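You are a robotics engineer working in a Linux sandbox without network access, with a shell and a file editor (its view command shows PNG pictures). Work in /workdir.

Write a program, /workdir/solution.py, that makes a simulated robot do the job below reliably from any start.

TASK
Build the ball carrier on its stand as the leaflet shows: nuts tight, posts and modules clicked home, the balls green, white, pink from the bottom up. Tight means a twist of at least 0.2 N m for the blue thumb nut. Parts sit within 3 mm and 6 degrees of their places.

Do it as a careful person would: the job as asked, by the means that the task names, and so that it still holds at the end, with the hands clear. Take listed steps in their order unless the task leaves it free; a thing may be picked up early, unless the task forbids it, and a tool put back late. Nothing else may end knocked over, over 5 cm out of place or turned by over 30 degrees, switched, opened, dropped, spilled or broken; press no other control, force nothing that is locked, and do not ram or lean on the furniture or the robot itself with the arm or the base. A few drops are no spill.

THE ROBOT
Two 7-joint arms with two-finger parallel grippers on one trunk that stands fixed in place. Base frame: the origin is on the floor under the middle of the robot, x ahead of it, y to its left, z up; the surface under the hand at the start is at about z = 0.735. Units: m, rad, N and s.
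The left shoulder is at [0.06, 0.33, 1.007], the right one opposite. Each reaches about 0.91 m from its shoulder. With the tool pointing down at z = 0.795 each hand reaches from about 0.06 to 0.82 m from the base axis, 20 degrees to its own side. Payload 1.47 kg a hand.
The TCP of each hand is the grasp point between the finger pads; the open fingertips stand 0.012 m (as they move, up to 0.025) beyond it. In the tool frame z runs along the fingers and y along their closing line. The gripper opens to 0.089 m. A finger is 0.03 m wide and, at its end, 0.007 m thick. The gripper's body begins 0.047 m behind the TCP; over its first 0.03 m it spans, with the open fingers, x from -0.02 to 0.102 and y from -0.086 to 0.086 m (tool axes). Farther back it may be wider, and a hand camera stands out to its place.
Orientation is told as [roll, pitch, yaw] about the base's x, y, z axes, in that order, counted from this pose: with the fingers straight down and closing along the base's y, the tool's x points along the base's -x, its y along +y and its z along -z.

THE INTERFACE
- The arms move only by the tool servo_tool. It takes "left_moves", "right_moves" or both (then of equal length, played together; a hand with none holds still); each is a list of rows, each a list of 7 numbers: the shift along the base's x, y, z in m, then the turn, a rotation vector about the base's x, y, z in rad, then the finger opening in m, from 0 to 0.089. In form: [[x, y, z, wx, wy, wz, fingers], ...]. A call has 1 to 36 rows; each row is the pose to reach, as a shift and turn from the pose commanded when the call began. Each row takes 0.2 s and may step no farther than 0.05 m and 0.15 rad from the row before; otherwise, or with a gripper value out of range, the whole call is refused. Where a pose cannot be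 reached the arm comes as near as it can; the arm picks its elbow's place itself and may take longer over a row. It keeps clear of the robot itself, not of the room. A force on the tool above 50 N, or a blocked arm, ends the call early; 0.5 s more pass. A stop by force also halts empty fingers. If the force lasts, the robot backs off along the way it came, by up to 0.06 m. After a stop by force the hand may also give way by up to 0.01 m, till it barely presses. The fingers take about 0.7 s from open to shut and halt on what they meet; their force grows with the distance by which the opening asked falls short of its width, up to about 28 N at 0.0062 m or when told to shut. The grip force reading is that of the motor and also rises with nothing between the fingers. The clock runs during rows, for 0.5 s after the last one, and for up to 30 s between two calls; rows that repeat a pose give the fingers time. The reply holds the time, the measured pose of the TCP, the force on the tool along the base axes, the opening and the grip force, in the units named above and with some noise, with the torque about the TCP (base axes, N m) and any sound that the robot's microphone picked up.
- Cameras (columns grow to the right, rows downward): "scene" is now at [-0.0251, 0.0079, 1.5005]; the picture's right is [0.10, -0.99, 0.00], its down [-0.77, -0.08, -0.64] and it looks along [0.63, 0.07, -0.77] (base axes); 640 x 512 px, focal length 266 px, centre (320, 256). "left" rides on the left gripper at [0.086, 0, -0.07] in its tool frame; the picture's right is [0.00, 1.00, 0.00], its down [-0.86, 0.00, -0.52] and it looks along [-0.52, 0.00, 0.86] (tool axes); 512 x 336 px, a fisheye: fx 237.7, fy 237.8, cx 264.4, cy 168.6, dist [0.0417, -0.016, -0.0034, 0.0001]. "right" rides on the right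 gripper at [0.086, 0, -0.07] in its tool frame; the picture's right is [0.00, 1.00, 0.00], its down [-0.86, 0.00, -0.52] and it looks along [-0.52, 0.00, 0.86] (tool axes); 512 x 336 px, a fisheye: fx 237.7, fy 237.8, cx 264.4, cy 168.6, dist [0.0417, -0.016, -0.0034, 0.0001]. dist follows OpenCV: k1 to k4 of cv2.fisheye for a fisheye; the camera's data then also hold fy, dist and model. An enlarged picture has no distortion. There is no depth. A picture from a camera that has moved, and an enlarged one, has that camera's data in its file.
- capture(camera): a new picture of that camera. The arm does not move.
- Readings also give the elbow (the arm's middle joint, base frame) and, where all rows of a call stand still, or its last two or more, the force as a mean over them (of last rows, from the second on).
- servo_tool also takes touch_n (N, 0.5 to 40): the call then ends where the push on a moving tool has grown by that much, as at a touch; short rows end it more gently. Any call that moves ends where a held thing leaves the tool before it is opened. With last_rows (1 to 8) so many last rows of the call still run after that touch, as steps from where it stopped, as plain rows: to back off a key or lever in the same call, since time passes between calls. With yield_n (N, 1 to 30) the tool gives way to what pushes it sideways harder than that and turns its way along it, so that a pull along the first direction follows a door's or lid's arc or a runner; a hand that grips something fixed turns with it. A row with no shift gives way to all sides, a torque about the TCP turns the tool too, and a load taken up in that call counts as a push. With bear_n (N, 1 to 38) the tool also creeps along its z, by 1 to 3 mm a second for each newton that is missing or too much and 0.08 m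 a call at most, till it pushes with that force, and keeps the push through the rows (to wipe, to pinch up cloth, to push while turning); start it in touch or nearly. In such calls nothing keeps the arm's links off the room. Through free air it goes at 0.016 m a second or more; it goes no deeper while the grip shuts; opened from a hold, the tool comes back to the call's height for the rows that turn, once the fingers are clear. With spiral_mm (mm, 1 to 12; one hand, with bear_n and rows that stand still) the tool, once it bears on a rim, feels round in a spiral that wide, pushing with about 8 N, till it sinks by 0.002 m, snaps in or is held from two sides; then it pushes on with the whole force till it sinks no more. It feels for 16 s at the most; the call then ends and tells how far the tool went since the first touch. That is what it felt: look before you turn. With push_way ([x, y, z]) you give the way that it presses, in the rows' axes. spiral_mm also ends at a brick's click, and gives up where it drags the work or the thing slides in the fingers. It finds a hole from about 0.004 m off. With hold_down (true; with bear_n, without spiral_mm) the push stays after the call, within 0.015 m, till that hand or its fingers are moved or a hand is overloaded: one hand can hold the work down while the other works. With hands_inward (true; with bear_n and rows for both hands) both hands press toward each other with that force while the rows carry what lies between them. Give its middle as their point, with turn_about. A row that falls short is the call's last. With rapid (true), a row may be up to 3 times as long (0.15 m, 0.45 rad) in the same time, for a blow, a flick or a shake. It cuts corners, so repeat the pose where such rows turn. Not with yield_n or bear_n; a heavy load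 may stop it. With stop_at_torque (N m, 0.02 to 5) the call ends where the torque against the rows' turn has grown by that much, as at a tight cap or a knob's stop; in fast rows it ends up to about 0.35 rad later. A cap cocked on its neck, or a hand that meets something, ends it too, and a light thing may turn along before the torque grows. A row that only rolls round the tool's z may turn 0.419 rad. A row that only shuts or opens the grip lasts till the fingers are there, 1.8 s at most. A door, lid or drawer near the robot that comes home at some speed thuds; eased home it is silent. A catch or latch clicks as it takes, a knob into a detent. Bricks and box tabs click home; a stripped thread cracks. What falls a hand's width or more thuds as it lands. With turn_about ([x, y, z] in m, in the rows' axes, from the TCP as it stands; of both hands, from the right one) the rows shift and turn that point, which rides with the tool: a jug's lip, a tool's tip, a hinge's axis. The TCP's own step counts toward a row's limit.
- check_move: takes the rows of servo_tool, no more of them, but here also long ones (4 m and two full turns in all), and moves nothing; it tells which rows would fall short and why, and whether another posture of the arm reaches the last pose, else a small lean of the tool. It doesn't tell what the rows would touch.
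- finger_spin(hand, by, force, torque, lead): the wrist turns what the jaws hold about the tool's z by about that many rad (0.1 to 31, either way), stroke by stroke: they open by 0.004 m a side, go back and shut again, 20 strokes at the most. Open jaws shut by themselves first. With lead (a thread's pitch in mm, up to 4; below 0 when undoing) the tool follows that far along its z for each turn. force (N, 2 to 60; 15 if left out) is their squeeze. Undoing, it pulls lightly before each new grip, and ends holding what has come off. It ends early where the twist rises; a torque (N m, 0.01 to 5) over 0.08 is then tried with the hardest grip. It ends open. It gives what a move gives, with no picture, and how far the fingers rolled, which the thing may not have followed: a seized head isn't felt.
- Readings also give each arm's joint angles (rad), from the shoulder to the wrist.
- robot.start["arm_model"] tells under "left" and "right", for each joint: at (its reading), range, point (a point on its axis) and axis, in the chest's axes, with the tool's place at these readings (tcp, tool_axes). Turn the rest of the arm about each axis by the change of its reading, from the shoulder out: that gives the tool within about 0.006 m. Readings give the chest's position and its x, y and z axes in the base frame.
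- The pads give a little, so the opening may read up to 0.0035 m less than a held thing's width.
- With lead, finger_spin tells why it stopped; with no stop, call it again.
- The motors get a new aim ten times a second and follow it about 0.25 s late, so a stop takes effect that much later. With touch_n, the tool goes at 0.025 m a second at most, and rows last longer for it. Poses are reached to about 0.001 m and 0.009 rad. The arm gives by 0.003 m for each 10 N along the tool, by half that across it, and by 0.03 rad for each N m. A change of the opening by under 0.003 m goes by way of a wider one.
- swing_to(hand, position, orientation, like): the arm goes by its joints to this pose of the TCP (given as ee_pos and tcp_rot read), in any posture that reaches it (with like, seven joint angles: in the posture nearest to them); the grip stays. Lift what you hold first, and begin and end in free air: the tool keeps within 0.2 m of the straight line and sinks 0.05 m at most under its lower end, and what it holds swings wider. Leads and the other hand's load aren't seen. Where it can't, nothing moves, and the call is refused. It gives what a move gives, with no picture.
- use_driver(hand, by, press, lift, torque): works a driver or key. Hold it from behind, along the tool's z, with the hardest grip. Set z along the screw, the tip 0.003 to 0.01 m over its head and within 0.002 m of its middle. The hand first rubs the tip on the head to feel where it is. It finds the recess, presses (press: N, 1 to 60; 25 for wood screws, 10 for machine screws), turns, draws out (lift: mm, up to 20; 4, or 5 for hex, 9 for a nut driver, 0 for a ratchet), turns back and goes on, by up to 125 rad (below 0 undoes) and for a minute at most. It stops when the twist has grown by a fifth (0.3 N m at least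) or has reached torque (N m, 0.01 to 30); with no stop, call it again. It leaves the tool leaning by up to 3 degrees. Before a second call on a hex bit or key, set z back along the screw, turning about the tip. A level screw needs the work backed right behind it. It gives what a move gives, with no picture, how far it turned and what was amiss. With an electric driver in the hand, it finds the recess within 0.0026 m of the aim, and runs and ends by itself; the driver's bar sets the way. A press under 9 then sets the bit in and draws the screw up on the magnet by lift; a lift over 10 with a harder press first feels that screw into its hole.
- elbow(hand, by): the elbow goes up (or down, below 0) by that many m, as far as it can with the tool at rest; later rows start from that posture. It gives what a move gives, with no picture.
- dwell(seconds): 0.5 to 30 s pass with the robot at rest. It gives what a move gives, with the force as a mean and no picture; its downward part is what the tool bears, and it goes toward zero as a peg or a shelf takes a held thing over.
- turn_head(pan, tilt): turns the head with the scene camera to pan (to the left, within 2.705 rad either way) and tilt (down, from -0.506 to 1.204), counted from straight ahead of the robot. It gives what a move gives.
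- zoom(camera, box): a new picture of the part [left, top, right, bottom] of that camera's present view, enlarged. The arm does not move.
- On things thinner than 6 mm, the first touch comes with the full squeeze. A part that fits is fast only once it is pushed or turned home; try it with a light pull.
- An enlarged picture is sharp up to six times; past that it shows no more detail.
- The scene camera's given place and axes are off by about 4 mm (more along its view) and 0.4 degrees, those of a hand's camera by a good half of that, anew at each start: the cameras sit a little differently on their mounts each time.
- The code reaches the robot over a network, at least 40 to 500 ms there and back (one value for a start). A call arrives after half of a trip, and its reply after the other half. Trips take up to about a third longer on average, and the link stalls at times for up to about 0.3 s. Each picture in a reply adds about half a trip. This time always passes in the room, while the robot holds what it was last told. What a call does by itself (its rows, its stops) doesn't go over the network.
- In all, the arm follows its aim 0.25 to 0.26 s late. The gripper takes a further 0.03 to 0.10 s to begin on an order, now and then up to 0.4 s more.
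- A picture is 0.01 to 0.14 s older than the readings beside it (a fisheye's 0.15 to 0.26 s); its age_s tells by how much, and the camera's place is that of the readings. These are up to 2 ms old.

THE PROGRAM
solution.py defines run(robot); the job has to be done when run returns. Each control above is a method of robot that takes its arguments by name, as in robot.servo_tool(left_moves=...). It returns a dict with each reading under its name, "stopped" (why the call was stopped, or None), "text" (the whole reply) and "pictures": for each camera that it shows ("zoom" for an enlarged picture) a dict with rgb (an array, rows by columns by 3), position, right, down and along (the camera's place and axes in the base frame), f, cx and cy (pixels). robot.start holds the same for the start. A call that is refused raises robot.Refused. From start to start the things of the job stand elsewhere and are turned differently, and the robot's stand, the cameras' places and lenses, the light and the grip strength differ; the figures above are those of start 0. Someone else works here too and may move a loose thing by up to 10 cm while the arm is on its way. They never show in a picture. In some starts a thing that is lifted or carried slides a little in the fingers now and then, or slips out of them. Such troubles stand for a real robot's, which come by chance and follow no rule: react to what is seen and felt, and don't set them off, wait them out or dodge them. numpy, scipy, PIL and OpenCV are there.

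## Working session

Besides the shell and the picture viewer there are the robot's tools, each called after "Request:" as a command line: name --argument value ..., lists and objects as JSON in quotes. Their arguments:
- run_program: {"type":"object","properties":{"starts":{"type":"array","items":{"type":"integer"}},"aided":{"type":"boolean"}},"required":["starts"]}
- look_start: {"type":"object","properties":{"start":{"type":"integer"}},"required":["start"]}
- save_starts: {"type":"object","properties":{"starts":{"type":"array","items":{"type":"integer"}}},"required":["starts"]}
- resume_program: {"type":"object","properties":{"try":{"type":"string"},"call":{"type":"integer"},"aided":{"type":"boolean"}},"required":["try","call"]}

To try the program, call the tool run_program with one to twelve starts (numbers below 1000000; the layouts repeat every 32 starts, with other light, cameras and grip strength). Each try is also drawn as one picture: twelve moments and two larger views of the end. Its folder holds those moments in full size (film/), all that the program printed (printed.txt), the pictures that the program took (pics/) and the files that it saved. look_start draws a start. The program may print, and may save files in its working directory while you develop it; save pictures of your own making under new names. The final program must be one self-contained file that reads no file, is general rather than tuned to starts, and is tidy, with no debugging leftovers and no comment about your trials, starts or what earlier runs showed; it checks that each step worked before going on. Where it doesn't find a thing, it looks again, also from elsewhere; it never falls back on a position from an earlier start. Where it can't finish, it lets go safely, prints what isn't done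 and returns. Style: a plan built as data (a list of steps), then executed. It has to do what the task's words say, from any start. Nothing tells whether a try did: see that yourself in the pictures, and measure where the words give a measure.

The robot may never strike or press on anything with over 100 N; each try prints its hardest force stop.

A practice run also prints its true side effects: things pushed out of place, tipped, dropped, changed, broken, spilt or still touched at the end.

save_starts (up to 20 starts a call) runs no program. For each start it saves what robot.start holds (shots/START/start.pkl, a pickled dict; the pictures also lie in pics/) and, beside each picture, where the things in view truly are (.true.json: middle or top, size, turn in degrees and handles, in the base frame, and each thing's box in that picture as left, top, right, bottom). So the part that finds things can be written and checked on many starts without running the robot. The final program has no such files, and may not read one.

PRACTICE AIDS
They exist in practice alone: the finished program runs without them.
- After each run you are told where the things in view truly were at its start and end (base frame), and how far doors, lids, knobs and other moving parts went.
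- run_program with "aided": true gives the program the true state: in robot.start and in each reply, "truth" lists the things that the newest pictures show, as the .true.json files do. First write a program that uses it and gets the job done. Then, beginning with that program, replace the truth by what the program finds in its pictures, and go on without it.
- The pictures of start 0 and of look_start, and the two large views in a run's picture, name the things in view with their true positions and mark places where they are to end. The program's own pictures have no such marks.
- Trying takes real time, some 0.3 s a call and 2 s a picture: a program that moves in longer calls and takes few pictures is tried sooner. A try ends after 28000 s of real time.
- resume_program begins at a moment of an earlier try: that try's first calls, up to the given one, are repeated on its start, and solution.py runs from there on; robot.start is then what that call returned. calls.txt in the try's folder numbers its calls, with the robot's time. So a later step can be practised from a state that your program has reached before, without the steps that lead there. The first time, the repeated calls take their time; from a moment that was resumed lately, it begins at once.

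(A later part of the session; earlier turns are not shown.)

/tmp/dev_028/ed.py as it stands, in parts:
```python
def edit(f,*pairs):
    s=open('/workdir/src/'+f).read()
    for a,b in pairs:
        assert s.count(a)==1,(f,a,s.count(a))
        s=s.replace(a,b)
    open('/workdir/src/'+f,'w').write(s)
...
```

```bash
cd /workdir && cat src/85_choosing.py src/90_build.py
```

```text
# ---------------------------------------------------------------- choosing

EASY = 2.0          # a move that costs less leaves room for error
AWKWARD = 4.5       # a move that costs more is worth some preparation
HOPELESS = 40       # a part that costs more to take is not tried
RIGHTING = 20       # what it adds to a move's cost to turn a part up
FINGER_ROOM = {"nut": 8 * MM}       # how far above the bench a small part that was turned over may be let go
ROOM = 0.045        # the clear bench that a part is best set down with, on every side


def tips(frame):
    """By how many quarter turns a pose has fallen over."""
    return int(np.digitize(tilt_of(frame), (0.5, 2)))


def rests_after(name, frame):
    """The ways to rest that are a quarter turn nearer to upright than a pose."""
    return [rest for rest in RESTS.get(name, [UPRIGHT]) if tips(resting(name, rest)) == tips(frame) - 1]


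def tops_of(thing):
    """Points on which a fingertip can rest on a part: the one nearest to its middle, and others all over it."""
    skin = thing.skin
    heights = np.array([skin[close, 2].max() for close in cKDTree(skin[:, :2]).query_ball_point(skin[:, :2], 0.017)])
    tops = skin[skin[:, 2] > heights - 1.5 * MM]
    points = [tops[length(tops - thing.middle).argmin()]]
    for _ in range(5):
        points.append(tops[length(tops[:, None] - points).min(1).argmax()])
    return [near(tops, point, 0.012).mean(0) for point in points]


class Planner:
    """Decides which hand moves which part where."""

    def __init__(self, world, arms):
        self.world, self.arms = world, arms
        self.passed = {}            # where each part lay when it was found to be out of the way
        self.cleared = Counter()    # how often each part has been set aside for each step
        self.tried = []             # each part that was to be set aside, with the place for its middle

    def carrier(self, index):
        """The carrier as it will be when the plan has come to that step."""
        return np.vstack([self.world.one("stand").skin]
                         + [apply(step.target(self.world), SHAPES[step.part].skin) for step in PLAN[:index]])

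    def cloud_at(self, index, *left_out):
        """All that will stand on the bench when the plan has come to that step."""
        return np.vstack([self.carrier(index)] + [
            thing.skin for thing in self.world.standing(*left_out)
            if thing.state == "fixed" or thing.state == "loose" and turn_of(thing.name) >= index])

    def fetch(self, step, without=None, bound=np.inf):
        """The cheapest way to bring a part straight to the carrier; the nearer part if two are alike."""
        best, berth = None, step.berth(self.world)
        for thing in sorted(self.world.named(step.part, "loose"), key=lambda thing: length(thing.middle - berth.frame[:3, 3])):
            if thing is not without:
                picker = Picker(self.arms, thing, self.world.cloud(thing, without))
                best = picker.best(berth, best.cost - 0.5 if best else bound) or best
        return best

    def endangered(self, step):
        """Loose parts that will be hard to take once the carrier has grown, and whether each lies in its very way."""
        for thing in self.world.things:
            if thing.state != "loose" or thing.name == "post" or turn_of(thing.name) <= PLAN.index(step):
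                continue
            if length(self.passed.get(thing, UP) - thing.middle) < 5 * MM:
                continue
            index = turn_of(thing.name)
            gap = thing.shape.gap(thing.frame, self.carrier(index)[len(SHAPES["stand"].skin):], 0.13)
            if gap < 8 * MM:
                yield thing, True
                continue
            if gap < 0.13 and not (later := Picker(self.arms, thing, self.cloud_at(index, thing))).best(bound=EASY):
                now = Picker(self.arms, thing, self.world.cloud(thing)).best()
                if now and not later.best(bound=now.cost + 1):
                    yield thing, False
            self.passed[thing] = thing.middle

    def scene_of(self, step, without=None):
        """A step's part at its place, and those of its kind that are still loose."""
        return np.vstack([apply(step.target(self.world), SHAPES[step.part].skin)]
                         + [thing.skin for thing in self.world.named(step.part, "loose") if thing is not without])

    def neighbours(self, step):
        """The loose parts that lie close to a step's part or to its place, the nearest first."""
        tree = cKDTree(self.scene_of(step)[:, :2])
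        distances = {thing: tree.query(thing.skin[:, :2])[0].min()
                     for thing in self.world.things if thing.state == "loose" and thing.name != "post"}
        return [thing for thing in sorted(distances, key=distances.get) if distances[thing] < 0.095]

    def preparations(self, step, cost):
        """Parts that are worth setting aside before a step of that cost, each with what that may cost."""
        neighbours = self.neighbours(step)
        for thing in neighbours:
            if self.fetch(step, thing, min(cost - 2.5, 2 * AWKWARD)):
                yield thing, max(cost, 3 * AWKWARD)
        for thing in neighbours:
            if thing.name == step.part:
                yield thing, 1.3 * cost - 3.4
        for thing in neighbours:
            if thing.name != step.part and cost > 4 * AWKWARD:
                yield thing, cost

    def off_limits(self, view, centre):
        """Points round a centre that lie beyond the bench's edges, and those where unknown things lie on it."""
        grid = level_grid(centre, (0.3, 0.62), 0.01)
        shown, on_bench = view.shows(grid), view.over_bench(grid)
        known = cv2.dilate(view.covered(grid, self.world.others()).astype(np.uint8), np.ones((5, 5))) > 0
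        bare = view.sample(np.full(len(grid), "bench"), grid, 3) > 0.4
        return grid[shown & ~on_bench], grid[shown & on_bench & ~known & ~bare]

    def clear_spots(self, thing, step, view, cloud, rest):
        """Poses for a part that rests in that way on bare bench and well away from the work, the roomiest first.

        What may roll is kept away from the bench's edge, and any part from where it has been taken before.
        """
        centre = self.world.one("stand").frame[:3, 3] + [-0.1, 0.03, 0]
        grid = level_grid(centre, (0.17, 0.44), 0.02).reshape(-1, 3)
        beyond, unknown = self.off_limits(view, centre)
        tree = cKDTree(np.vstack([cloud, beyond, unknown])[:, :2])
        used = sum(length(grid[:, :2] - place[:2]) < 0.06 for other, place in self.tried if other is thing)
        brink = np.maximum(0, 0.13 - cKDTree(beyond[:, :2]).query(grid[:, :2])[0]) * (thing.name in ROLLING)
        work = cKDTree(np.vstack([self.carrier(len(PLAN)), self.scene_of(step, thing)])[:, :2])
        lying = resting(thing.name, rest)
        folds = folds_of(thing.name, lying)
        rim = contour(*apply(lying, thing.shape.hull).max(0)[:2], 0.01, 0.012)[0]
        spots = []
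        for yaw in np.arange(0, 2 * np.pi / folds, np.pi / 2) if folds else [0.0]:
            points = grid[:, None] + np.vstack([rim, rim / 2]) @ turn(UP * yaw).T
            bare = view.sample(np.full(len(grid), "bench"), points, 1).mean(1)
            vacated = thing.shape.distances(apply(inverse(thing.frame), points)).min(-1) < 0.02
            bare += vacated.mean(1)
            room = np.minimum(tree.query(points[..., :2])[0], 0.6 * work.query(points[..., :2])[0]).min(1)
            reach = np.max([length(grid[:, :2] - arm.shoulder[:2]) for arm in self.arms], 0)
            merit = np.minimum(room, ROOM) - 0.1 * np.maximum(reach - 0.58, 0) - 0.02 * length(grid - thing.middle)
            merit -= 0.2 * brink * (1 - 0.6 * np.sin(yaw) * (thing.name == "wheelset")) + 0.005 * used ** 2
            spots += [(merit[k], pose(grid[k], yaw)) for k in np.flatnonzero((bare > 0.85) & (room > 0.012))]
        chosen = []
        for _, frame in sorted(spots, key=lambda spot: -spot[0]):
            if all(length(frame[:3, 3] - other[:3, 3]) > 0.05 or yaw_of(frame) != yaw_of(other) for other in chosen):
                chosen.append(frame)
                yield frame @ lying

    def onward(self, thing, frame, bound):
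        """The cheapest move that would take a part on from a pose: to the carrier or, if it lies, toward upright."""
        index, best = turn_of(thing.name), None
        picker = Picker(self.arms, replace(thing, frame=frame), self.cloud_at(index, thing))
        bound = min(bound, 3 * AWKWARD + RIGHTING * (tips(frame) > 0))
        if not tips(frame) or thing.name == "post":
            return picker.best(PLAN[index].berth(self.world), bound)
        foot = [*picker.thing.middle[:2], TABLE_Z + FINGER_ROOM.get(thing.name, 0)]
        for rest, yaw in product(rests_after(thing.name, frame), np.arange(4) * np.pi / 2):
            best = picker.best(Berth(pose(foot, yaw) @ resting(thing.name, rest)), best.cost - 2 if best else bound) or best
        return best

    def aside(self, thing, step, view, bound=np.inf, rest=UPRIGHT):
        """The cheapest move to a clear spot from which a hand can later take the part on, and that spot."""
        picker = Picker(self.arms, thing, self.world.cloud(thing))
        easiest = picker.best(bound=min(bound, HOPELESS))
        if not easiest:
            return None, None
        left = tips(resting(thing.name, rest))
        tipped = tips(thing.frame) != left
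        least, short = easiest.cost + RIGHTING * tipped, FINGER_ROOM.get(thing.name, 0) * tipped
        if thing.name == "post" and rest == UPRIGHT:
            spots = [frame for frame in self.world.sockets()
                     if all(length(post.frame[:3, 3] - frame[:3, 3]) > 0.01 for post in self.world.named("post"))]
        else:
            spots = islice(self.clear_spots(thing, step, view, picker.cloud, rest), 40)
        best = None, None
        for count, frame in enumerate(spots):
            move = picker.best(Berth(moved(frame, UP * short)), min(bound, 2 * least + 2 * AWKWARD))
            onward = move and self.onward(thing, frame, bound - move.cost)
            if onward:
                best, bound = (move, frame), move.cost + onward.cost
            if best[0] and bound < least + RIGHTING * (left > 0) + 0.5 + 0.3 * count:
                break
        return best

    def clear_away(self, thing, step, view, bound=np.inf, rest=UPRIGHT):
        """The same as aside, unless the part would stay as it is or has been moved twice for this step."""
        move, spot = self.aside(thing, step, view, bound, rest) if self.cleared[step, thing] < 2 else (None, None)
        if not move or length(apply(spot, thing.shape.hull) - apply(thing.frame, thing.shape.hull)).max() < 0.015:
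            return None, None
        self.passed[thing] = apply(spot, thing.shape.middle)
        return move, spot

    def touching(self, thing, point, shift=np.zeros(3), bound=4 * AWKWARD):
        """The cheapest way under a bound to set the closed fingertips on a point of a part and draw it along."""
        best, cloud = None, around(self.world.cloud(thing), point + shift / 2)
        for lean, yaw, arm in product((0, 15, -15, 30, -30), range(0, 360, 30), self.arms):
            axes = tool_axes(np.radians(yaw)) @ turn([0, np.radians(lean), 0])
            corner = -np.sign(round(axes[2, 0], 2)) * FINGER_HALF * MM * shift.any()
            tool = pose(point - axes @ [corner, 0, tip_reach(0)], rotation=axes)
            ends = [tool, moved(tool, shift)]
            cost = slant_cost(tool) + strain(arm, ends + [moved(end, UP * 0.02) for end in ends])
            if cost < bound:
                cost += 4 * crowding(min(clearance(arm, at, 0, cloud) for at in [tool] + glide(*ends, 0.015)))
            if cost < bound:
                cost += max(headroom_cost(arm, end, 0, cloud) for end in ends)
                best, bound = (Touch(arm, thing, tool, shift, cost), cost) if cost < bound else (best, bound)
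        return best

    def slides(self, thing, view, later):
        """The level shifts that a part can slide along to get more room from a cloud, the best first.

        A chassis on edge is pulled over onto its foot if there is room for that, or else only lengthwise.
        """
        shape, cloud, found = thing.shape, self.world.cloud(thing), []
        least, present = min(0, shape.gap(thing.frame, cloud, ROOM)) - MM, shape.gap(thing.frame, later, ROOM)
        footprint = apply(thing.frame, shape.hull[None]) * [1, 1, 0] + UP * TABLE_Z
        on_edge = thing.name == "chassis" and tips(thing.frame) == 1

        def free(shift, cloud=cloud):
            return (shape.gap(moved(thing.frame, shift), cloud, 0) >= least
                    and view.over_bench(footprint + shift + 0.02 * unit(shift)).all())

        pull = -0.035 * unit(thing.frame[:3, 2] * [1, 1, 0])
        firm = self.world.cloud(*(other for other in self.world.things if other.state == "loose"))
        if on_edge and all(free(part * pull, firm) for part in (0.5, 1, 1.5)):
            return [pull]
        for yaw in yaw_of(thing.frame) + np.arange(0, 16, 8 if on_edge else 1) * np.pi / 8:
            for shift in takewhile(free, np.arange(1, 17)[:, None] * 0.012 * turn(UP * yaw)[:, 0]):
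                if (room := shape.gap(moved(thing.frame, shift), later, ROOM)) > present + 2 * MM:
                    found.append((room - 0.1 * length(shift), shift))
        chosen = []
        for _, shift in sorted(found, key=lambda one: -one[0]):
            if all(length(shift - other) > 0.015 + 0.2 * length(shift) for other in chosen):
                chosen.append(shift)
        return chosen[:12]

    def dragging(self, thing, step, view):
        """The best way to draw a part out into the open, unless it has been moved often for this step; or None."""
        if self.cleared[step, thing] >= 4 or thing.name in BALLS:
            return None
        best, bound, later, points = None, np.inf, self.cloud_at(turn_of(thing.name), thing), tops_of(thing)
        for rank, shift in enumerate(self.slides(thing, view, later)):
            pick = Picker(self.arms, replace(thing, frame=moved(thing.frame, shift)), later).best(bound=min(bound, HOPELESS))
            for point in points:
                cost = (pick.cost if pick else 2 * HOPELESS - 100 * length(shift)) + 0.3 * rank + 30 * length(point - points[0])
                touch = cost < bound and self.touching(thing, point, shift, min(bound - cost, 4 * AWKWARD))
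                if touch:
                    best, bound = touch, cost + touch.cost
        return best

    def rescue(self, thing, step, view):
        """The move that takes a fallen part back toward upright, and the spot where it ends."""
        if thing.name == step.part and (tilt_of(thing.frame) < 0.3 or thing.name == "post"):
            picker = Picker(self.arms, thing, self.world.cloud(thing))
            direct = picker.best(step.berth(self.world), AWKWARD + 1.2 * RIGHTING * tips(thing.frame))
            if direct:
                return direct, None
        for rest in dict.fromkeys([UPRIGHT, *rests_after(thing.name, thing.frame)]):
            move, spot = self.aside(thing, step, view, rest=rest)
            if move:
                return move, spot
        same = max(RESTS.get(thing.name, [UPRIGHT]), key=lambda rest: resting(thing.name, rest)[2, :3] @ thing.frame[2, :3])
        return self.clear_away(thing, step, view, rest=same)

    def barring(self, step):
        """The fewest posts in their holder without which a hand gets at a step's part."""
        posts = [post for post in self.world.named("post", "loose") if step.part != "post" and not post.astray]
        for bound, count, thing in product((AWKWARD, HOPELESS), range(len(posts) + 1), self.world.named(step.part, "loose")):
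            for some in combinations(posts, count):
                if Picker(self.arms, thing, self.world.cloud(thing, *some)).best(bound=bound):
                    return some
        return ()

    def next_move(self, step, view):
        """The next move or drag toward a step, if any, with the spot on the bench where it ends, if it ends on one."""
        for thing in self.world.things:
            if thing.state == "loose" and thing.astray and (thing.name != "post" or step.part == "post"):
                move, spot = self.rescue(thing, step, view)
                if move := move or self.dragging(thing, step, view):
                    return move, spot
        for thing, blocking in self.endangered(step):
            move, spot = self.clear_away(thing, step, view)
            if move := move or blocking and self.dragging(thing, step, view):
                return move, spot
        direct = self.fetch(step)
        if direct and (direct.cost < AWKWARD or step.part == "post"):
            return direct, None
        for thing, bound in self.preparations(step, direct.cost if direct else np.inf):
            move, spot = self.clear_away(thing, step, view, bound)
            if move:
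                return move, spot
        for thing in self.world.named(step.part, "loose"):
            if move := direct or self.dragging(thing, step, view):
                return move, None
        for post in self.barring(step):
            move, spot = self.aside(post, step, view, rest=ON_SIDE)
            if move:
                return move, spot
        return None, None
# ---------------------------------------------------------------- building

MOVES = 24      # the most that one step may take, with all clearing and trying again
TROUBLES = 9    # the most that may go wrong in one step


class Builder:
    """Works through the plan."""

    def __init__(self, robot):
        self.link, self.world = Link(robot), World()
        self.mover = Mover(self.link, self.world)
        self.lookout = Lookout(self.link, self.world, self.mover)
        self.planner = Planner(self.world, self.mover.arms)
        self.handler = Handler(self.link, self.world, self.mover, self.lookout)
        self.unheard = 0        # joints that were never heard to snap again

    def persist(self, attempt, *arguments):
        """Repeat an attempt till it tells that it is through; after a trouble of any kind, get clear first."""
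        troubles, pending = 0, False
        for arm in self.mover.arms:
            arm.shunned.clear()
        for _ in range(MOVES):
            try:
                if pending:
                    self.handler.recover()
                    pending = False
                if attempt(*arguments):
                    return
            except Exception as trouble:
                log("TROUBLE", trouble, odd(trouble))
                troubles, pending = troubles + 1, True
                if troubles >= TROUBLES:
                    raise Trouble(trouble) from trouble
                print(f"Trying again, because {trouble}.")
        raise Trouble("it took too many moves")

    def unfinished(self):
        return [step for step in PLAN if not self.world.built(step)]

    def advance(self, step):
        """Make the next move toward a step. Tells whether another step is due after that."""
        self.secure()
        if self.unfinished()[:1] == [step]:
            self.move_toward(step)
            self.secure()
        return self.unfinished()[:1] != [step]

    def secure(self):
        """If a joint was heard to come apart, press on the clicked parts, the latest first, till it snaps again."""
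        def clicked():
            return [thing for step in PLAN[::-1] if step.joint == "click" and (thing := self.world.built(step))]

        for thing in clicked():
            top = apply(thing.frame, UP * thing.shape.high[2])
            if self.link.clicks < len(clicked()) and (touch := self.planner.touching(thing, top)):
                self.handler.press(touch)
        self.unheard += max(0, len(clicked()) - self.link.clicks)
        self.link.clicks = max(self.link.clicks, len(clicked()))

    def move_toward(self, step):
        """Look round, then mount the step's part, or make room for that, or pick up what has fallen."""
        world, handler = self.world, self.handler
        self.lookout.refresh()
        place = step.target(world)
        for thing in world.named(step.part, "loose"):
            if step.joint == "thread" and step.fits(thing.frame, place, ENGAGED / MM):
                return self.retighten(thing, step)
            if step.fits(thing.frame, place):
                thing.frame, thing.state, thing.step = place, "built", step
                return
        move, spot = self.planner.next_move(step, self.lookout.view)
        if move is None:
            for thing in world.named(step.part, "loose"):
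                thing.state, thing.doubts = "lost", thing.doubts + 1
            raise Trouble(f"no hand can bring the {step.part}")
        if isinstance(move, Touch):
            log("DRAG", move.thing.name, move.arm.side, move.cost, move.thing.frame, move.tool, move.shift / MM)
            self.planner.cleared[step, move.thing] += 1
            return handler.drag(move)
        log("MOVE", move.thing.name, move.arm.side, round(np.degrees(np.arcsin((move.thing.frame @ move.pick.tool)[2, 0]))), move.cost, move.thing.frame, "to", spot, move.pick.kind)
        goal = move.thing.frame @ move.pick.tool
        try:
            hold = handler.grip(move)
            goal = (step.berth(world).frame if spot is None else spot) @ move.place.tool
            if spot is None:
                handler.mount(hold, step)
                handler.leave(hold, step)
            else:
                self.planner.tried.append((move.thing, apply(spot, move.thing.shape.middle)))
                handler.put_down(hold, spot)
                self.planner.cleared[step, move.thing] += 1
        except Exception:
            if move.thing.state != "lost" and not (handler.hold and not handler.hold.gripped):
                move.arm.shunned.append(goal)
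            raise

    def retighten(self, nut, step):
        """Spin down a nut that sits on its stud already."""
        nut.frame = pose(nut.frame[:3, 3])
        move = Picker(self.mover.arms, nut, self.world.cloud(nut)).best(Berth(nut.frame, spun=True))
        if move is None:
            raise Trouble("no hand can turn the nut")
        hold = self.handler.grip(move)
        self.handler.tighten(hold, step.target(self.world))
        self.handler.leave(hold, step)

    def withdraw(self):
        """Set down whatever is still held, and take both hands away."""
        handler = self.handler
        for action in (handler.recover, handler.abandon, *(partial(self.mover.park, arm) for arm in self.mover.arms)):
            try:
                action()
            except Exception as trouble:
                print(f"While getting clear: {trouble}.")


def run(robot):
    builder = Builder(robot)
    try:
        builder.persist(builder.lookout.survey)
        for _ in range(2 * len(PLAN)):
            for step in builder.unfinished()[:1]:
                builder.persist(builder.advance, step)
    except Trouble as trouble:
        print(f"Stopped, because {trouble}.")
    builder.withdraw()
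    missing = [step.part for step in builder.unfinished()]
    print(f"Not mounted: {', '.join(missing)}." if missing else "The ball carrier is built.")
    if builder.unheard:
        print("A post or module may not be clicked home.")
```

```bash
cd /workdir && cat src/70_eyes.py; sed -n 80,100p src/20_parts.py
```

```text
# ------------------------------------------------------------------ looking

WORK_AREA = np.array([[0.24, -0.5], [0.92, 0.66]])
WIDE_AREA = np.array([[0.22, -0.8], [0.98, 0.86]])      # as far as a hand can fetch what has rolled away
FIXTURES = ("post holder", "ball tray", "wheel tray")
SWING_Z = 1.1                                # the tool is above all things, even if it dips
SURE = 0.55                                  # a search's score that leaves no doubt
RECOGNISED = 0.72                            # the same for the share of a lost part's edges
PROPPED = (1, 1, 6 * MM, 0.04, 0.04, 1)      # the freedom of a thing that may lie on a tray
MEASURED = (2 * MM, 2 * MM, 0.3 * MM, 0.01, 0.01, 0.03)     # the same for one whose pose is known well
CARRYING_STEP = 0.016                        # of a row, with a part in the hand
# The share of its edges that a part shows from close by if it stands upright.
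LEAST_SHARE = {"chassis": 0.35, "nut": 0.6, "headlamp": 0.68, "motor": 0.55, "battery": 0.72, "receiver": 0.65}


class Mover:
    """Takes the hands from place to place, one at a time and clear of all that is known."""

    def __init__(self, link, world):
        self.link, self.world = link, world
        self.arms = [Arm(link, side) for side in ("left", "right")]

    def travel(self, arm, goal):
        """Take an empty hand somewhere, with the other one out of the way."""
        for other in self.arms:
            if other is not arm:
                self.park(other)
        if arm.parked or arm.twisted:
            self.swing(arm, raised(arm, goal, SWING_Z))
        arm.parked = False
        self.lead(arm, self.way(arm, arm.aim, goal))

    def way(self, arm, start, goal, load=None):
        path = route(arm, start, goal, arm.roll, max(arm.opening, arm.width), self.world.cloud(), load)
        if path is None:
            raise Trouble("no clear way for the hand")
        return resampled([start] + path, CARRYING_STEP if load else 0.035)

    def lead(self, arm, way):
        stop = arm.follow(way, still=1)
        if stop and (stop != "out of reach" or length(arm.tool[:3, 3] - way[-1][:3, 3]) > 0.01):
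            raise Trouble(stop)

    def swing(self, arm, goal):
        """Take an empty hand up above all things, and there into a fresh posture."""
        if arm.aim[2, 3] < SWING_Z - 0.01:
            top = raised(arm, arm.aim, SWING_Z)
            path = route(arm, arm.aim, top, arm.roll, arm.width, self.world.cloud())
            arm.follow(resampled([arm.aim] + (path or [backed(arm.aim, LOOK_BACK), top]), 0.035))
        return arm.tool[2, 3] > SWING_Z - 0.02 and arm.swing(goal)

    def park(self, arm):
        """Take an arm out of the way and out of the head's view."""
        goal = pose([0.27, arm.sign * 0.54, SWING_Z], rotation=tool_axes(arm.sign * 2.6))
        if not arm.parked and not self.swing(arm, goal):
            self.lead(arm, self.way(arm, arm.aim, goal))
        arm.parked = True

    def vantage(self, arms, point, distance, yaws=np.arange(0, 360, 30), unlike=None):
        """A hand and its pose for a look at the point; the yaws count from the arm's bearing.

        The look is steep; or, given earlier views, slanting, open and from another side than they.
        """
        ray, cloud = np.array([-0.375, 0, 0.927]), around(self.world.cloud(), point)
        options = []
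        for farther, lean, yaw, arm in product((1, 1.3), (0, 20, -20, 40, -40), yaws, arms):
            axes = tool_axes(arm.bearing(point) + np.radians(yaw)) @ turn([0, np.radians(lean), 0])
            tool = pose(point - axes @ (CAMERA[:3, 3] + farther * distance * ray), rotation=axes)
            options.append(((lean / 25) ** 2 + 10 * (farther - 1) + strain(arm, [tool]) + 0.3 * arm.parked, arm, tool))
        eyes = np.array([apply(tool, CAMERA[:3, 3]) for _, _, tool in options])
        sights = unit(eyes - point)
        costs = np.array([cost for cost, _, _ in options]) + 10 * np.abs((1 if unlike is None else 0.9) - sights[:, 2])
        if unlike is not None:
            costs += 6 * sum((shape.struck(frame, point + 0.015 * sights, sights) >= 0 for shape, frame in self.world.others()), 0)
            costs += sum(8 * np.maximum(0, 1 - length(sights - unit(view.eye - point)) / 0.7) for view in unlike)
        for index in np.argsort(costs):
            _, arm, tool = options[index]
            if costs[index] < np.inf and clearance(arm, tool, OPEN, cloud) > MARGIN and tool[2, 3] > CRUISE_Z:
                return arm, tool
        return None, None


class Lookout:
    """Keeps the world up to date by the head's camera and the hands'."""

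    def __init__(self, link, world, mover):
        self.link, self.world, self.mover = link, world, mover
        self.mount = np.eye(4)
        self.lens = self.view = self.before = None

    def overview(self):
        """The whole work area from the head, with the arms out of the way."""
        for arm in self.mover.arms:
            self.mover.park(arm)
        if self.lens is None:
            self.link.call("turn_head", pan=0.08, tilt=0.9)
            self.lens = self.link.call("capture", camera="scene")["pictures"]["scene"]
        corners = View(self.lens).project(np.array([[x, y, TABLE_Z] for x, y in product(*WORK_AREA.T)]))
        (left, top), (right, bottom) = corners.min(0).astype(int), corners.max(0).astype(int)
        width = int(0.56 * (right - left))
        top = (top + bottom) // 2 - int(0.45 * width)
        tiles = [self.link.call("zoom", camera="scene", box=[int(x), int(top), int(x + width), int(top + 0.8 * width)])
                 for x in (left, right - width)]
        self.view = View(stitched(*(tile["pictures"]["zoom"] for tile in tiles)), self.mount)
        return self.view

    def peek(self, arms, point, distance, radius, **options):
        """A hand's view of a patch of the bench, or None if no hand gets there."""
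        arm, tool = self.mover.vantage(arms, point, distance, **options)
        if arm is None:
            return None
        arm.opening = OPEN
        self.mover.travel(arm, tool)
        return arm.look(point + radius * np.array([[1, 0, 0], [-1, 0, 0], [0, 1, 0], [0, -1, 0]]))

    def spots(self, view, name, area, least=SURE, itself=None, **options):
        """Poses of a thing of that name on an area in a view, at places that no other is known to fill."""
        found = search(view, name, area.mean(0), np.ptp(area, axis=0) / 2, self.world.others(itself), **options)
        return [frame for frame, score in found if score > least and self.world.vacant(name, frame, itself)]

    def sweep(self, first, area):
        """Views by the hands of patches all over an area, from one point outward."""
        right, left = area[:, 1] + [0.23, -0.26]
        ys = np.linspace(right, left, round((left - right) / 0.35) + 1)
        for middle in sorted([first[:2], *product((0.72, 0.42), ys)], key=lambda middle: length(middle - first[:2])):
            view = self.peek(self.mover.arms, np.array([*middle, TABLE_Z]), 0.34, 0.22)
            if view:
                yield view, square(middle, 0.22)

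    def seek(self, name, least=SURE):
        """The pose of a thing that stands upright: looked for from the head, then by the hands."""
        for frame in self.spots(self.view, name, WORK_AREA, least):
            return frame
        hints = [frame[:3, 3] for frame in self.spots(self.view, name, WORK_AREA, 0.35)] + [WORK_AREA.mean(0)]
        for view, patch in self.sweep(hints[0], WORK_AREA):
            for frame in self.spots(view, name, patch):
                return frame
        raise Trouble(f"the {name} is nowhere to be seen")

    def survey(self):
        """Find the fixtures and all the parts, and set the cameras right. Tells that it is through."""
        world, view = self.world, self.overview()
        world.things.clear()
        world.things.append(Thing("stand", self.seek("stand"), "fixed"))
        for aside in (0.01, 0.8, -0.89):
            guess = pose(world.one("stand").frame[:3, 3] + [0.145, aside, 0])
            frame = locate(view, "leaflet", guess, 0.09, 0.15)[0]
            world.things.append(Thing("leaflet", locate(view, "leaflet", frame, 0.02, 0.04)[0], "fixed"))
        for name in FIXTURES:
            world.things.append(Thing(name, self.seek(name, least=0.47), "fixed"))
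        world.things += [Thing("post", frame) for frame in world.sockets()]
        unseen = [step.part for step in PLAN if step.part != "post"] + ["gear"]
        for name in sorted(unseen, key=lambda name: name == "white ball"):
            for frame in self.spots(view, name, WIDE_AREA if name == "gear" else WORK_AREA)[:1]:
                world.things.append(Thing(name, frame, "fixed" if name == "gear" else "loose"))
                unseen.remove(name)
        if "deck" in unseen:
            world.things.append(Thing("deck", self.seek("deck")))
            unseen.remove("deck")
        for arm in self.mover.arms[::-1]:
            self.calibrate_hand(arm)
        self.calibrate_head()
        for name in unseen:
            if name != "gear":
                world.things.append(Thing(name, self.seek(name)))
        return True

    def calibrate_hand(self, arm):
        """Measure how a hand's camera sits and tints, by looking at both ends of the deck from two sides."""
        deck = self.world.one("deck")
        for _ in range(3):
            views = [self.peek([arm], apply(deck.frame, [x, 0, 0.01]), 0.19, 0.085, yaws=yaws)
                     for x, yaws in ((-0.06, (90, 60)), (0.06, (90, 60)), (0.06, (270, 240)), (-0.06, (270, 240)))]
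            views = [view for view in views if view]
            if len(views) > 2:
                arm.bench, others = np.median([view.bench_colour() for view in views], 0), self.world.others(deck)
                for view in views:
                    view.bench = arm.bench
                start = locate(views[0], "deck", deck.frame, 0.025, 0.05, others)[0]
                mount, frame, share = calibrate(views, deck.shape, start, others)
                log("calibrated", arm.side, len(views), share, mount[:3, 3] / MM, np.degrees(turn_between(np.eye(4), mount)), frame)
                if share > 0.6:
                    arm.mount = mount
                    return
            self.refresh()
        raise Trouble("a hand's camera could not be set right")

    def calibrate_head(self):
        """Correct the head's camera, and all that it found, by what the hands see of the fixtures."""
        eye, axes = self.view.eye, self.view.frame[:3, :3]
        rows, offsets, measured = [], [], {}
        for thing in map(self.world.one, ("wheel tray", "stand", "post holder")):
            view = self.peek(self.mover.arms, thing.middle, 0.2 if thing.name == "stand" else 0.3, thing.shape.radius + 0.02)
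            if view is None:
                continue
            frame, share, guess = max(((*locate(view, thing.name, guess, 0.025, 0.04, self.world.others(thing)), guess)
                                       for guess in both_ways(thing.name, thing.frame)), key=lambda tried: tried[1])
            log("fixture", thing.name, share, frame, thing.frame)
            if share > 0.4:
                thing.frame, measured[thing] = guess, frame
                for end in (thing.shape.low, thing.shape.high):
                    seen, true = apply(thing.frame, end), apply(frame, end)
                    for normal in np.linalg.svd([seen - eye])[2][1:]:
                        rows.append(np.hstack([normal @ axes, np.cross(seen - eye, normal) @ axes]))
                        offsets.append((true - seen) @ normal)
        if self.world.one("stand") not in measured:
            raise Trouble("the stand could not be measured")
        step = robust_step(np.array(rows), np.array(offsets), 0.1, 0.03, [4 * MM] * 3 + [0.007] * 3, np.zeros(6))
        change = self.view.frame @ pose(step[:3], rotation=turn(step[3:])) @ inverse(self.view.frame)
        self.mount = self.mount @ pose(step[:3], rotation=turn(step[3:]))
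        self.view.remount(self.mount)
        for thing in self.world.things:
            ray = apply(change, thing.middle) - self.view.eye
            shift = self.view.eye + ray * (thing.middle[2] - self.view.eye[2]) / ray[2] - thing.middle
            thing.frame = measured.get(thing, moved(thing.frame, shift, UP * yaw_of(change)))
        for post, frame in zip(self.world.named("post"), self.world.sockets()):
            post.frame = frame

    def refresh(self):
        """Check from the head that the loose parts lie where they were; look for those that are lost."""
        view = self.overview()
        for thing in self.world.things:
            if thing.state == "loose" and thing.name != "post" and not thing.astray or thing.name == "gear":
                if locate(view, thing.name, thing.frame, 5 * MM, 0.04, self.world.others(thing))[1] < 0.45:
                    for frame in self.spots(view, thing.name, square(thing.middle, 0.16), SURE, thing)[:1]:
                        if length(apply(frame, thing.shape.middle) - thing.middle) > 0.012:
                            log("moved", thing.name, thing.frame, frame)
                            thing.frame, thing.examined = frame, False
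        for thing in self.world.things:
            if thing.state == "lost":
                self.find(thing)
        self.before = view

    def find(self, thing):
        """Look for a part that has fallen or was moved, and measure it from close by.

        The longer that takes, the poorer a fit will do; each doubt about the part makes the search last longer.
        """
        tried, best, sure = [], (None, 0), min(RECOGNISED, LEAST_SHARE.get(thing.name, 1) + 0.2)
        for point in self.leads(thing):
            if all(length(point - other) > 0.035 for other in tried):
                tried.append(point)
                frame, share = self.examine(thing, point)
                if share > 0.4 and length(apply(frame, thing.shape.middle) - point) > 0.035:
                    frame, share = self.examine(thing, apply(frame, thing.shape.middle), frame)
                best = max(best, (frame, share), key=lambda one: one[1])
            if best[1] > sure - 0.025 * len(tried) + 0.1 * thing.doubts:
                break
        if best[1] < sure - 0.2:
            raise Trouble(f"the {thing.name} is nowhere to be seen")
        thing.frame, thing.state, thing.examined = best[0], "loose", True
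        log("found", thing.name, thing.frame, thing.astray)

    def leads(self, thing):
        """Points near which a lost part may lie, the likeliest first."""
        cloud, last = self.world.cloud(), thing.middle
        area, tops = (WIDE_AREA, ALL_TOPS) if thing.name in ROLLING else (WORK_AREA, OWN_TOP)
        rests = RESTS.get(thing.name, [UPRIGHT])[:4]
        for ray in changes(self.view, self.before or self.view, thing.shape, area):
            for height in (0.015, 0.07, 0.15, 0.24):
                point = self.view.eye + ray * (TABLE_Z + height - self.view.eye[2]) / ray[2]
                if height < 0.02 or length(cloud - point).min() < 0.03:
                    yield point
        for frame in self.spots(self.view, thing.name, area, 0.45, thing, tops=tops, rests=rests[:1])[:2]:
            yield apply(frame, thing.shape.middle)
        below = near(cloud[cloud[:, 2] < last[2]], last, 0.02)
        yield np.array([*last[:2], below[:, 2].max(initial=TABLE_Z) + 0.015])
        for view, patch in self.sweep(last, area):
            for frame in self.spots(view, thing.name, patch, 0.4, thing, tops=tops, rests=rests)[:2]:
                yield apply(frame, thing.shape.middle)

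    def examine(self, thing, point, guess=None):
        """The pose of a part that lies near a point in any way, seen from three sides, and how well it fits."""
        name, shape, views = thing.name, thing.shape, []
        span = shape.radius + 0.05
        for _ in range(3):
            view = self.peek(self.mover.arms, point, 0.16 + 0.7 * shape.radius, span, unlike=views)
            views += [view] if view else []
        cloud = self.world.cloud(thing)

        def credit(frame):
            middle = apply(frame, shape.middle)
            height, foot = lowest(shape, frame), np.array([[[*middle[:2], TABLE_Z]]])
            elsewhere = guess is not None and length(middle - point) > 0.03 + shape.radius / 2
            adrift = (self.view.shows(foot) & ~self.view.over_bench(foot, ALL_TOPS)).all()
            if height < -0.012 or adrift or elsewhere or not self.world.vacant(name, frame, thing):
                return 0
            return 1 if height > -4 * MM and min(height, shape.gap(frame, cloud, 0.01)) < 7 * MM else 0.5

        guesses = [thing.frame if guess is None else guess] + sketches(views, name, point, span)
        frame, share = reconstruct(views, name, guesses, self.world.others(thing), credit)
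        log("examine", name, point / MM, len(views), share, frame, keep(views, name, point, self.world))
        if frame is None or len(views) < 2:
            return None, 0
        frame = straightened(name, facing(views, name, frame))
        grounded = lowest(shape, frame) < (7 if shape.gap(frame, cloud, 0.01) > 7 * MM else 3) * MM
        for rest in RESTS.get(name, [UPRIGHT]) if grounded else ():
            lying = resting(name, rest)
            error = np.cross(frame[:3, :3] @ lying[2, :3], UP)
            if frame[2, :3] @ lying[2, :3] > 0 and length(error) < min(0.1, 4 * MM / shape.radius):
                frame = turned(frame, shape.middle, error)
                frame = fit(views, shape, moved(frame, -UP * lowest(shape, frame)), LYING, self.world.others(thing))[0]
        return frame, share

    def inspect(self, arm, thing):
        """Measure a loose thing from close by. Tells whether it is there."""
        view = arm.look(apply(thing.frame, thing.shape.hull), 22)
        others = self.world.others(thing)
        if thing.examined:
            grounded = abs(lowest(thing.shape, thing.frame)) < 0.1 * MM
            frame, share = locate(view, thing.name, thing.frame, 4 * MM, 0, others, np.minimum(MEASURED, LYING if grounded else 1))
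        elif thing.name == "post":
            frame, share = locate(view, "post", thing.frame, 4 * MM, 0, others, (1, 1, MM, 0.02, 0.02, 1e-5))
        elif thing.shape.radius > 0.1:
            frame, share = locate(view, thing.name, thing.frame, 7 * MM, 0.03, others)
        else:
            found = search(view, thing.name, thing.middle, (thing.shape.radius + 0.02,) * 2, others, 2, None)
            frame, share = found[0] if found else (thing.frame, 0)
            frame = facing([view], thing.name, frame)
            if any(tray.shape.gap(tray.frame, apply(frame, thing.shape.skin), MM) < MM
                   for tray in map(self.world.one, FIXTURES)):
                frame, share = fit([view], thing.shape, frame, PROPPED if thing.name in FOLDS else PROPPED[:3] + (1e-5,) * 3,
                                   others, (4, 3, 2, 1.5, 1.2, 1.2))
        log("inspect", thing.name, share, frame, thing.frame)
        there = share > (0.33 if thing.examined else LEAST_SHARE.get(thing.name, 0.5))
        if there:
            off = yaw_of(frame) - yaw_of(thing.frame)
            same = off - wrap(off, 2 * np.pi / FOLDS[thing.name]) if thing.name in FOLDS else off
            thing.frame = frame if thing.examined else frame @ pose(yaw=-same)
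        return there

    def confirm(self, arm, thing, step):
        """Whether a part that a hand has just left is seen at its place on the carrier."""
        shape, place, others = thing.shape, thing.frame, self.world.others(thing)
        view = arm.look(near(thing.skin, place[:3, 3], 0.085), 22)
        if thing.name in BALLS:
            cap = thing.skin[length(thing.skin - thing.middle - 0.026 * unit(UP + unit(view.eye - thing.middle))) < 0.014]
            colour = np.full(len(cap), shape.solids[0].colour)
            log("verify", view.sample(colour, cap).mean(), place, place)
            if view.sample(colour, cap).mean() > 0.4:
                return True
        else:
            frame, share = fit([view], shape, place, MEASURED, others, (4, 3, 2, 1.2, 1.2))
            log("verify", share, frame, place)
            if share > 0.48 and step.fits(facing([view], thing.name, frame), place):
                return True
        frame, share = self.examine(thing, thing.middle)
        return share > min(0.52, LEAST_SHARE.get(thing.name, 1) + 0.1) and step.fits(frame, place)
    "stand": Shape([block("wood", (0, 0, 2), (151, 64.4, 4)), block("wood", (0, 0, 11), (110, 57.6, 22)),
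                    rod("not wood", (-30, 0, 26.4), 6.6, 8.8, rim=1),
                    rod("not wood", (30, 0, 26.4), 13.2, 8.8, rim=1)]
                   + [rod("not wood", (a * 67, b * 20.2, 5), 7.1, 0) for a in BOTH for b in BOTH], 3),
    "post holder": Shape([block("wood", (0, 0, 7.5), (189.6, 32.3, 15))], 3),
    "ball tray": Shape([block("wood", (0, 0, 2), (230, 46, 4))]
                       + [rod("wood", (x, 0, 6), 34, 4, bore=27) for x in (-82, 0, 82)], 4),
    "wheel tray": Shape([block("wood", (0, 0, 2), (159.7, 123.7, 4))]
                        + [block("wood", (x, side * 50, 6), (5, 22, 4))
                           for x in (-63, -25, 25, 63) for side in BOTH], 4),
    "gear": Shape([rod("purple", (0, 0, 5), 62, 10), rod("purple", (0, 0, 13), 22, 26)], 3),
    "leaflet": Shape([block("white", (76, 0, 131), (2, 420, 300), degrees=(0, 30, 0)),
                      block("", (103, 0, 116), (60, 418, 298), degrees=(0, 30, 0))]
                     + [block("", (150, side * 170, 0.5), (290, 78, 1)) for side in BOTH], 8),
}

SHAPES["full post holder"] = Shape(
    SHAPES["post holder"].solids + [solid for x in HOLDER_X for solid in post(x, 15)], 4)
LENS = solid_skin(rod("", (-16, 0, 18.9), 19, 4, "x"), 1.5 * MM)      # of the headlamp
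LOOKS = {"post holder": "full post holder"}      # things that are best known by what they hold
```

```bash
cd /workdir && python - <<'E'
exec(open('dev/ed.py').read())
edit('20_parts.py',('(150, side * 170, 0.5), (290, 78, 1)','(105, side * 170, 0.5), (200, 78, 1)'))
E
python dev/mk.py dev/r1.py 13 0 0 && python dev/lint.py | tail -8; wc -l solution.py; tail -5 solution.py; cat dev/r1.py | head -80; sed -n 150,369p src/80_handling.py
```

```text
unused local best_yaw in peaks
unused local variants in reconstruct
unused local least in best
unused local tree in neighbours
unused local merit in clear_spots
unused local thing in clicked
used once: ['zlib', 'base64']
odd attrs: {'Refused', 'flush', 'write', 'Random', 'randint', 'start', 'format_exc'}
2822 solution.py
    print('calls',_L['n'],'real',round(time.time()-_L['t0']),'clicks',b.link.clicks,'unheard',b.unheard)

LAST=13
DROP=0
LOOSE=0
import random
STOP=99; DROP=0.0; LOOSE=0.0
_H={'row':None,'rng':None,'b':None}
_grip=Handler.grip
def _grip2(self,move):
    hold=_grip(self,move)
    _H['row']=_H['rng'].randint(3,34) if _H['rng'].random()<DROP*(0.3 if 'ball' in hold.thing.name or hold.thing.name in ('wheelset','chassis','deck') else 4 if hold.thing.name=='post' else 1) else None
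    return hold
Handler.grip=_grip2
_lead=Mover.lead
def _lead2(self,arm,way):
    k,hold=_H['row'],_H['b'].handler.hold
    if hold and k is not None:
        _H['row']=None; k=min(k,len(way)-2); rows=[]
        for i,t in enumerate(way[:k+2]):
            rows.append([*map(float,t[:3,3]-arm.aim[:3,3]),*map(float,turn_between(arm.aim,t)),arm.opening if i<k else min(OPEN,arm.width+0.012)])
        if max(length(np.array(r[3:6])) for r in rows)<2.8:
            log('DROP',hold.thing.name,k,way[k]@hold.pose); print('test drop',hold.thing.name,end='; ')
            self.link.call('servo_tool',**{arm.side+'_moves':rows}); arm.aim=arm.tool; arm.opening=rows[-1][-1]
            raise Trouble('test drop')
    _lead(self,arm,way)
Mover.lead=_lead2
_click=Handler.click
def _click2(self,hold,step,place,attempt):
    if attempt==0 and _H['rng'].random()<LOOSE:
        c=self.link.clicks
        if self.lower(hold,place,2.5*MM)<3.4*MM and self.link.clicks==c: log('LOOSE',hold.thing.name); print('test loose',hold.thing.name,end='; '); return True
        if self.link.clicks>c: return True
    return _click(self,hold,step,place,attempt)
Handler.click=_click2
def run(robot):
    b=_H['b']=Builder(robot); i=-1; _H['rng']=random.Random(float(robot.start['left_ee_pos'][0])+LAST)
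    skipped=[]; un=b.unfinished; b.unfinished=lambda:[s for s in un() if s not in skipped]
    try:
        b.persist(b.lookout.survey)
        for _ in range(40):
            if not b.unfinished() or PLAN.index(b.unfinished()[0])>=STOP: break
            i=PLAN.index(b.unfinished()[0])
            log('=== STEP',i,PLAN[i].part,'real',round(time.time()-_L['t0']))
            pickle.dump([(t.name,t.frame,t.state) for t in b.world.things],open('world%02d.pkl'%i,'wb'))
            try: b.persist(b.advance,PLAN[i])
            except Trouble as e:
                pickle.dump([(t.name,t.frame,t.state,t.examined) for t in b.world.things],open('fail%02d.pkl'%i,'wb'))
                if i not in (1,2,4,5,6,7,9,16,17,18) or len(skipped)>1: raise
                print('skipped',i,e); b.handler.recover(); skipped.append(PLAN[i])
                b.world.things[:]=[t for t in b.world.things if t.state!='lost']
        print('all done')
    except Trouble as e: print('stopped at',i,e)
    except Exception:
        import traceback; log(traceback.format_exc()); print('CRASH at',i,traceback.format_exc()[-200:])
    try: b.withdraw(); b.lookout.overview()
    except Exception as e: print('end',repr(e))
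    print('calls',_L['n'],'real',round(time.time()-_L['t0']),'clicks',b.link.clicks,'unheard',b.unheard)
        log("above", hold.frame, aimed)
        return aimed

    def lower(self, hold, place, height, touch=3):
        """Go straight down till the part is at that height above a place, or touches. Gives its height."""
        arm = hold.arm
        drop = hold.height(place) - height
        arm.slide(moved(arm.aim, -UP * drop), max(drop / 35, 1.2 * MM), touch_n=touch)
        log("lowered", hold.height(place) / MM, hold.frame, arm.reading("contact_force"), arm.reading("moment"))
        hold.check()
        return hold.height(place)

    def lift_off(self, hold, place, height):
        """Draw a part straight up to that height above a place."""
        hold.arm.slide(moved(hold.arm.aim, UP * max(0, height - hold.height(place))), 0.005)

    def feel(self, hold, push):
        """Rub a part round in a small spiral on what it has met, till it sinks in."""
        hold.arm.follow([hold.arm.aim] * 6, bear_n=push, push_way=[0, 0, -1], spiral_mm=3)
        log("pressed", hold.frame, hold.arm.reading("contact_force"))
        hold.check()

    def put_down(self, hold, frame):
        """Set a part down on the bench or in its holder."""
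        thing = hold.thing
        plugged = thing.name == "post" and tilt_of(frame) < 0.1
        for probe in PROBES if plugged else PROBES[:1]:
            self.carry(hold, hold.tool_for(moved(frame, UP * LIFT)))
            self.offer(hold, frame, 13 * MM, probe)
            if self.lower(hold, frame, -0.025) > 2 * SEATED and plugged:
                self.feel(hold, 2)
                self.lower(hold, frame, -0.025)
            if hold.height(frame) < 2 * SEATED or not plugged:
                break
            self.lift_off(hold, frame, 0.02)
        if hold.height(frame) > 2 * SEATED and not thing.astray and frame is not hold.origin:
            raise Trouble(f"something is in the way of the {thing.name}")
        unsure = (thing.astray or thing.name == "post") and not plugged or abs(hold.height(frame)) > 2 * SEATED
        thing.examined = False
        self.let_go(hold, frame, "lost" if unsure else "loose")

    def stations(self, hold, berth):
        """Poses from which a hand that holds a part may measure the base round its berth."""
        arm, cloud = hold.arm, around(self.world.cloud(), berth.frame[:3, 3])
        hover = hold.tool_for(moved(berth.frame, UP * berth.hover))
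        long = hold.thing.shape.radius > 0.1
        shifts = [(0, -0.075), (0, 0.075)] if long else [(-0.04, 0), (-0.02, -0.045), (-0.02, 0.045)]

        def cost(tool):
            return strain(arm, [tool]) + crowding(clearance(arm, tool, arm.width, cloud, hold.load) - 0.012)

        beside = [min((moved(hover, hover[:3, :2] @ shift * [1, 1, 0] + UP * rise) for rise in (0, 0.015, 0.03)), key=cost)
                  for shift in shifts]
        beside = sorted(beside, key=lambda tool: round(cost(tool), 0))
        beside = beside[:1] + [tool for tool in beside[1:] if cost(tool) < 20]
        return beside if long else [hover] + [tool for tool in beside if cost(tool) < 20]

    def sight(self, hold, base, berth):
        """Carry a part to its berth, and measure the base from there with the same hand."""
        views, best = [], (0, base.frame)
        for tool in self.stations(hold, berth):
            self.carry(hold, tool)
            view = hold.arm.look(near(base.skin, berth.frame[:3, 3], 0.085), 12)
            view.jaws.append((hold.thing.shape, hold.frame))
            views.append(view)
            others = self.world.others(base)
            frame, share = fit(views, base.shape, base.frame, STEADY, others, (4, 3, 2, 1.2, 1.2))
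            if share < 0.68:
                shifted = fit(views, base.shape, locate(view, base.name, base.frame, 0.018, 0.08, others)[0], LYING, others)
                frame, share = shifted if shifted[1] > share + 0.12 else (frame, share)
            log("sight", base.name, share, frame, base.frame)
            best = max(best, (share + 0.06 * len(views), frame), key=lambda one: one[0])
            if best[0] > 0.66:
                break
        if best[0] < 0.55:
            raise Trouble(f"the {base.name} could not be measured")
        change = best[1] @ inverse(base.frame)
        for thing in self.world.things:
            if thing is base or thing.state == base.state == "built":
                thing.frame = squared(change @ thing.frame)
        if len(views) > 1:
            self.carry(hold, hold.tool_for(moved(change @ berth.frame, UP * berth.hover)))

    def mount(self, hold, step):
        """Bring a held part to its place on the carrier and join it there."""
        arm, entry = hold.arm, step.entry * MM
        for attempt, probe in enumerate(PROBES):
            self.sight(hold, self.world.one(step.base), step.berth(self.world))
            place = step.target(self.world)
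            if step.joint == "thread" and tilt_of(POINTING_DOWN @ hold.pose[:3, :3]) > 0.06:
                raise Trouble(f"the {step.part} sits askew in the hand")
            self.offer(hold, place, entry + 4 * MM, probe)
            if getattr(self, step.joint)(hold, step, place, attempt):
                return
            sagged = hold.height(place) - entry
            if 1.5 * MM < sagged < 8 * MM:
                hold.pose = inverse(arm.tool) @ moved(hold.frame, -UP * sagged)
            self.lift_off(hold, place, entry + 14 * MM)
        raise Trouble(f"the {step.part} did not go home")

    def leave(self, hold, step):
        """Let go of a part that is joined. One that has neither snapped nor come tight must be seen at its place."""
        log("seated", hold.frame, step.target(self.world))
        hold.thing.step = step
        self.let_go(hold, step.target(self.world), "built")
        if not step.fastened and not self.lookout.confirm(hold.arm, hold.thing, step):
            hold.thing.state = "lost"
            raise Trouble(f"the {step.part} is not at its place")

    def rest(self, hold, step, place, attempt):
        """Lower a part till it lies on the one below, feeling its way onto the pegs."""
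        if self.lower(hold, place, -3 * MM) > SEATED:
            self.feel(hold, step.push)
        return hold.height(place) < 1.5 * SEATED

    def fall(self, hold, step, place, attempt):
        """Lower a part as far as the hand can go with it."""
        goal = step.release * MM
        limit = (step.entry - 1) * MM if step.part == "wheelset" else goal + SEATED
        if self.lower(hold, place, goal) > limit and attempt % 2 and step.part != "wheelset":
            self.feel(hold, step.push)
            self.lower(hold, place, min(goal, hold.height(place)))
        return hold.height(place) < limit

    def click(self, hold, step, place, attempt):
        """Push a part down, each time harder, till it is heard to snap."""
        clicks, entered = self.link.clicks, (step.entry - 2) * MM
        if self.lower(hold, place, -4 * MM) > entered and self.link.clicks <= clicks and attempt % 2:
            self.feel(hold, step.push)
        for force in (7, 12):
            if self.link.clicks <= clicks and hold.height(place) < entered:
                self.lower(hold, place, -1.3 * force * MM, force)
        if self.link.clicks <= clicks and hold.height(place) < -4 * SEATED:
            raise Trouble(f"the {step.part} has turned in the hand")
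        return self.link.clicks > clicks

    def thread(self, hold, step, place, attempt):
        """Set a nut on its stud and spin it down."""
        if self.lower(hold, place, 0) > ENGAGED:
            self.feel(hold, step.push)
            self.lift_off(hold, hold.frame, 2 * MM)
            if self.lower(hold, place, 0) > ENGAGED:
                return False
        self.review(hold)
        if hold.height(place) > ENGAGED + MM or tilt_of(hold.frame) > 0.08:
            return False
        self.tighten(hold, place)
        return True

    def tighten(self, hold, place):
        """Spin a nut that has its stud in it till it is tight."""
        arm = hold.arm
        for _ in range(8):
            text = self.link.call("finger_spin", hand=arm.side, by=13, force=15, torque=TIGHT, lead=THREAD_PITCH)["text"]
            arm.aim, arm.opening = arm.tool, arm.width
            log("spun", hold.height(place) / MM, hold.frame, arm.reading("contact_force"), arm.width / MM)
            stalled = [float(torque) for torque in re.findall(r"at about (\d+\.\d+) N m", text)]
            if "rose to the torque" in text or max(stalled, default=0) >= TIGHT_ENOUGH:
                if hold.height(place) < 1.5 * SEATED:
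                    return
                break
            if arm.width < hold.width:
                break
            centre = [*place[:2, 3], arm.aim[2, 3] + max(0, -hold.height(place))]
            arm.slide(pose(centre, rotation=tool_axes(yaw_and_lean(arm.aim)[0])), still=1)
        self.let_go(hold, hold.frame, "lost")
        raise Trouble("the nut did not come tight")

    def drag(self, touch):
        """Draw a part along with the closed fingertips on its top, for as long as they stay up there."""
        arm, thing = touch.arm, touch.thing
        arm.set_fingers(0)
        self.mover.travel(arm, moved(touch.tool, UP * 0.02))
        thing.state = "lost"
        if arm.slide(moved(touch.tool, -UP * 8 * MM), 1.2 * MM, touch_n=3):
            start = arm.aim
            for station in glide(start, moved(start, touch.shift), 0.02):
                if arm.slide(station, 0.004, bear_n=5, push_way=[0, 0, -1]) or arm.tool[2, 3] < start[2, 3] - 4 * MM:
                    break
            thing.frame = moved(thing.frame, (arm.tool - start)[:3, 3] * [1, 1, 0])
            log("dragged", touch.shift / MM, (arm.tool[:3, 3] - start[:3, 3]) / MM, arm.reading("contact_force"))
        arm.slide(moved(arm.aim, UP * LIFT), 0.005)

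    def press(self, touch):
        """Push on a part with the closed fingertips, each time harder, till it is heard to snap."""
        arm, thing, tool = touch.arm, touch.thing, touch.tool
        clicks, above = self.link.clicks, moved(tool, UP * 0.02)
        arm.set_fingers(0)
        self.mover.travel(arm, above)
        for force in (3, 7, 12):
            met = arm.slide(moved(tool, -UP * (4 + 0.6 * force) * MM), 1.2 * MM, touch_n=force)
            log("press", thing.name, force, (arm.tool[:3, 3] - tool[:3, 3]) / MM)
            if self.link.clicks > clicks:
                break
        if not met and self.link.clicks <= clicks:
            thing.state = "lost"
        arm.slide(above, 0.005)

    def recover(self):
        """After a trouble: put back what is held, and get the hands clear."""
        hold = self.hold
        if hold and hold.way_up:
            self.let_go(hold, hold.thing.frame, "loose")
        elif hold and hold.gripped:
            self.lift_off(hold, hold.frame, LIFT)
            self.put_down(hold, hold.origin)
        elif hold:
            hold.thing.frame, hold.thing.state, self.hold = hold.frame, "lost", None
        for arm in self.mover.arms:
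            if not arm.parked:
                arm.set_fingers(max(arm.opening, arm.width + LET_GO))
                arm.slide(raised(arm, backed(arm.aim, 0.04), 0), 0.012)

    def abandon(self):
        """Lower a part that could not be put back till it touches something, and leave it there."""
        hold = self.hold
        if hold:
            drop = lowest(hold.thing.shape, hold.frame) + 2 * MM
            hold.arm.slide(moved(hold.arm.aim, -UP * drop), 0.005, touch_n=3)
            self.let_go(hold, hold.frame, "lost")
```

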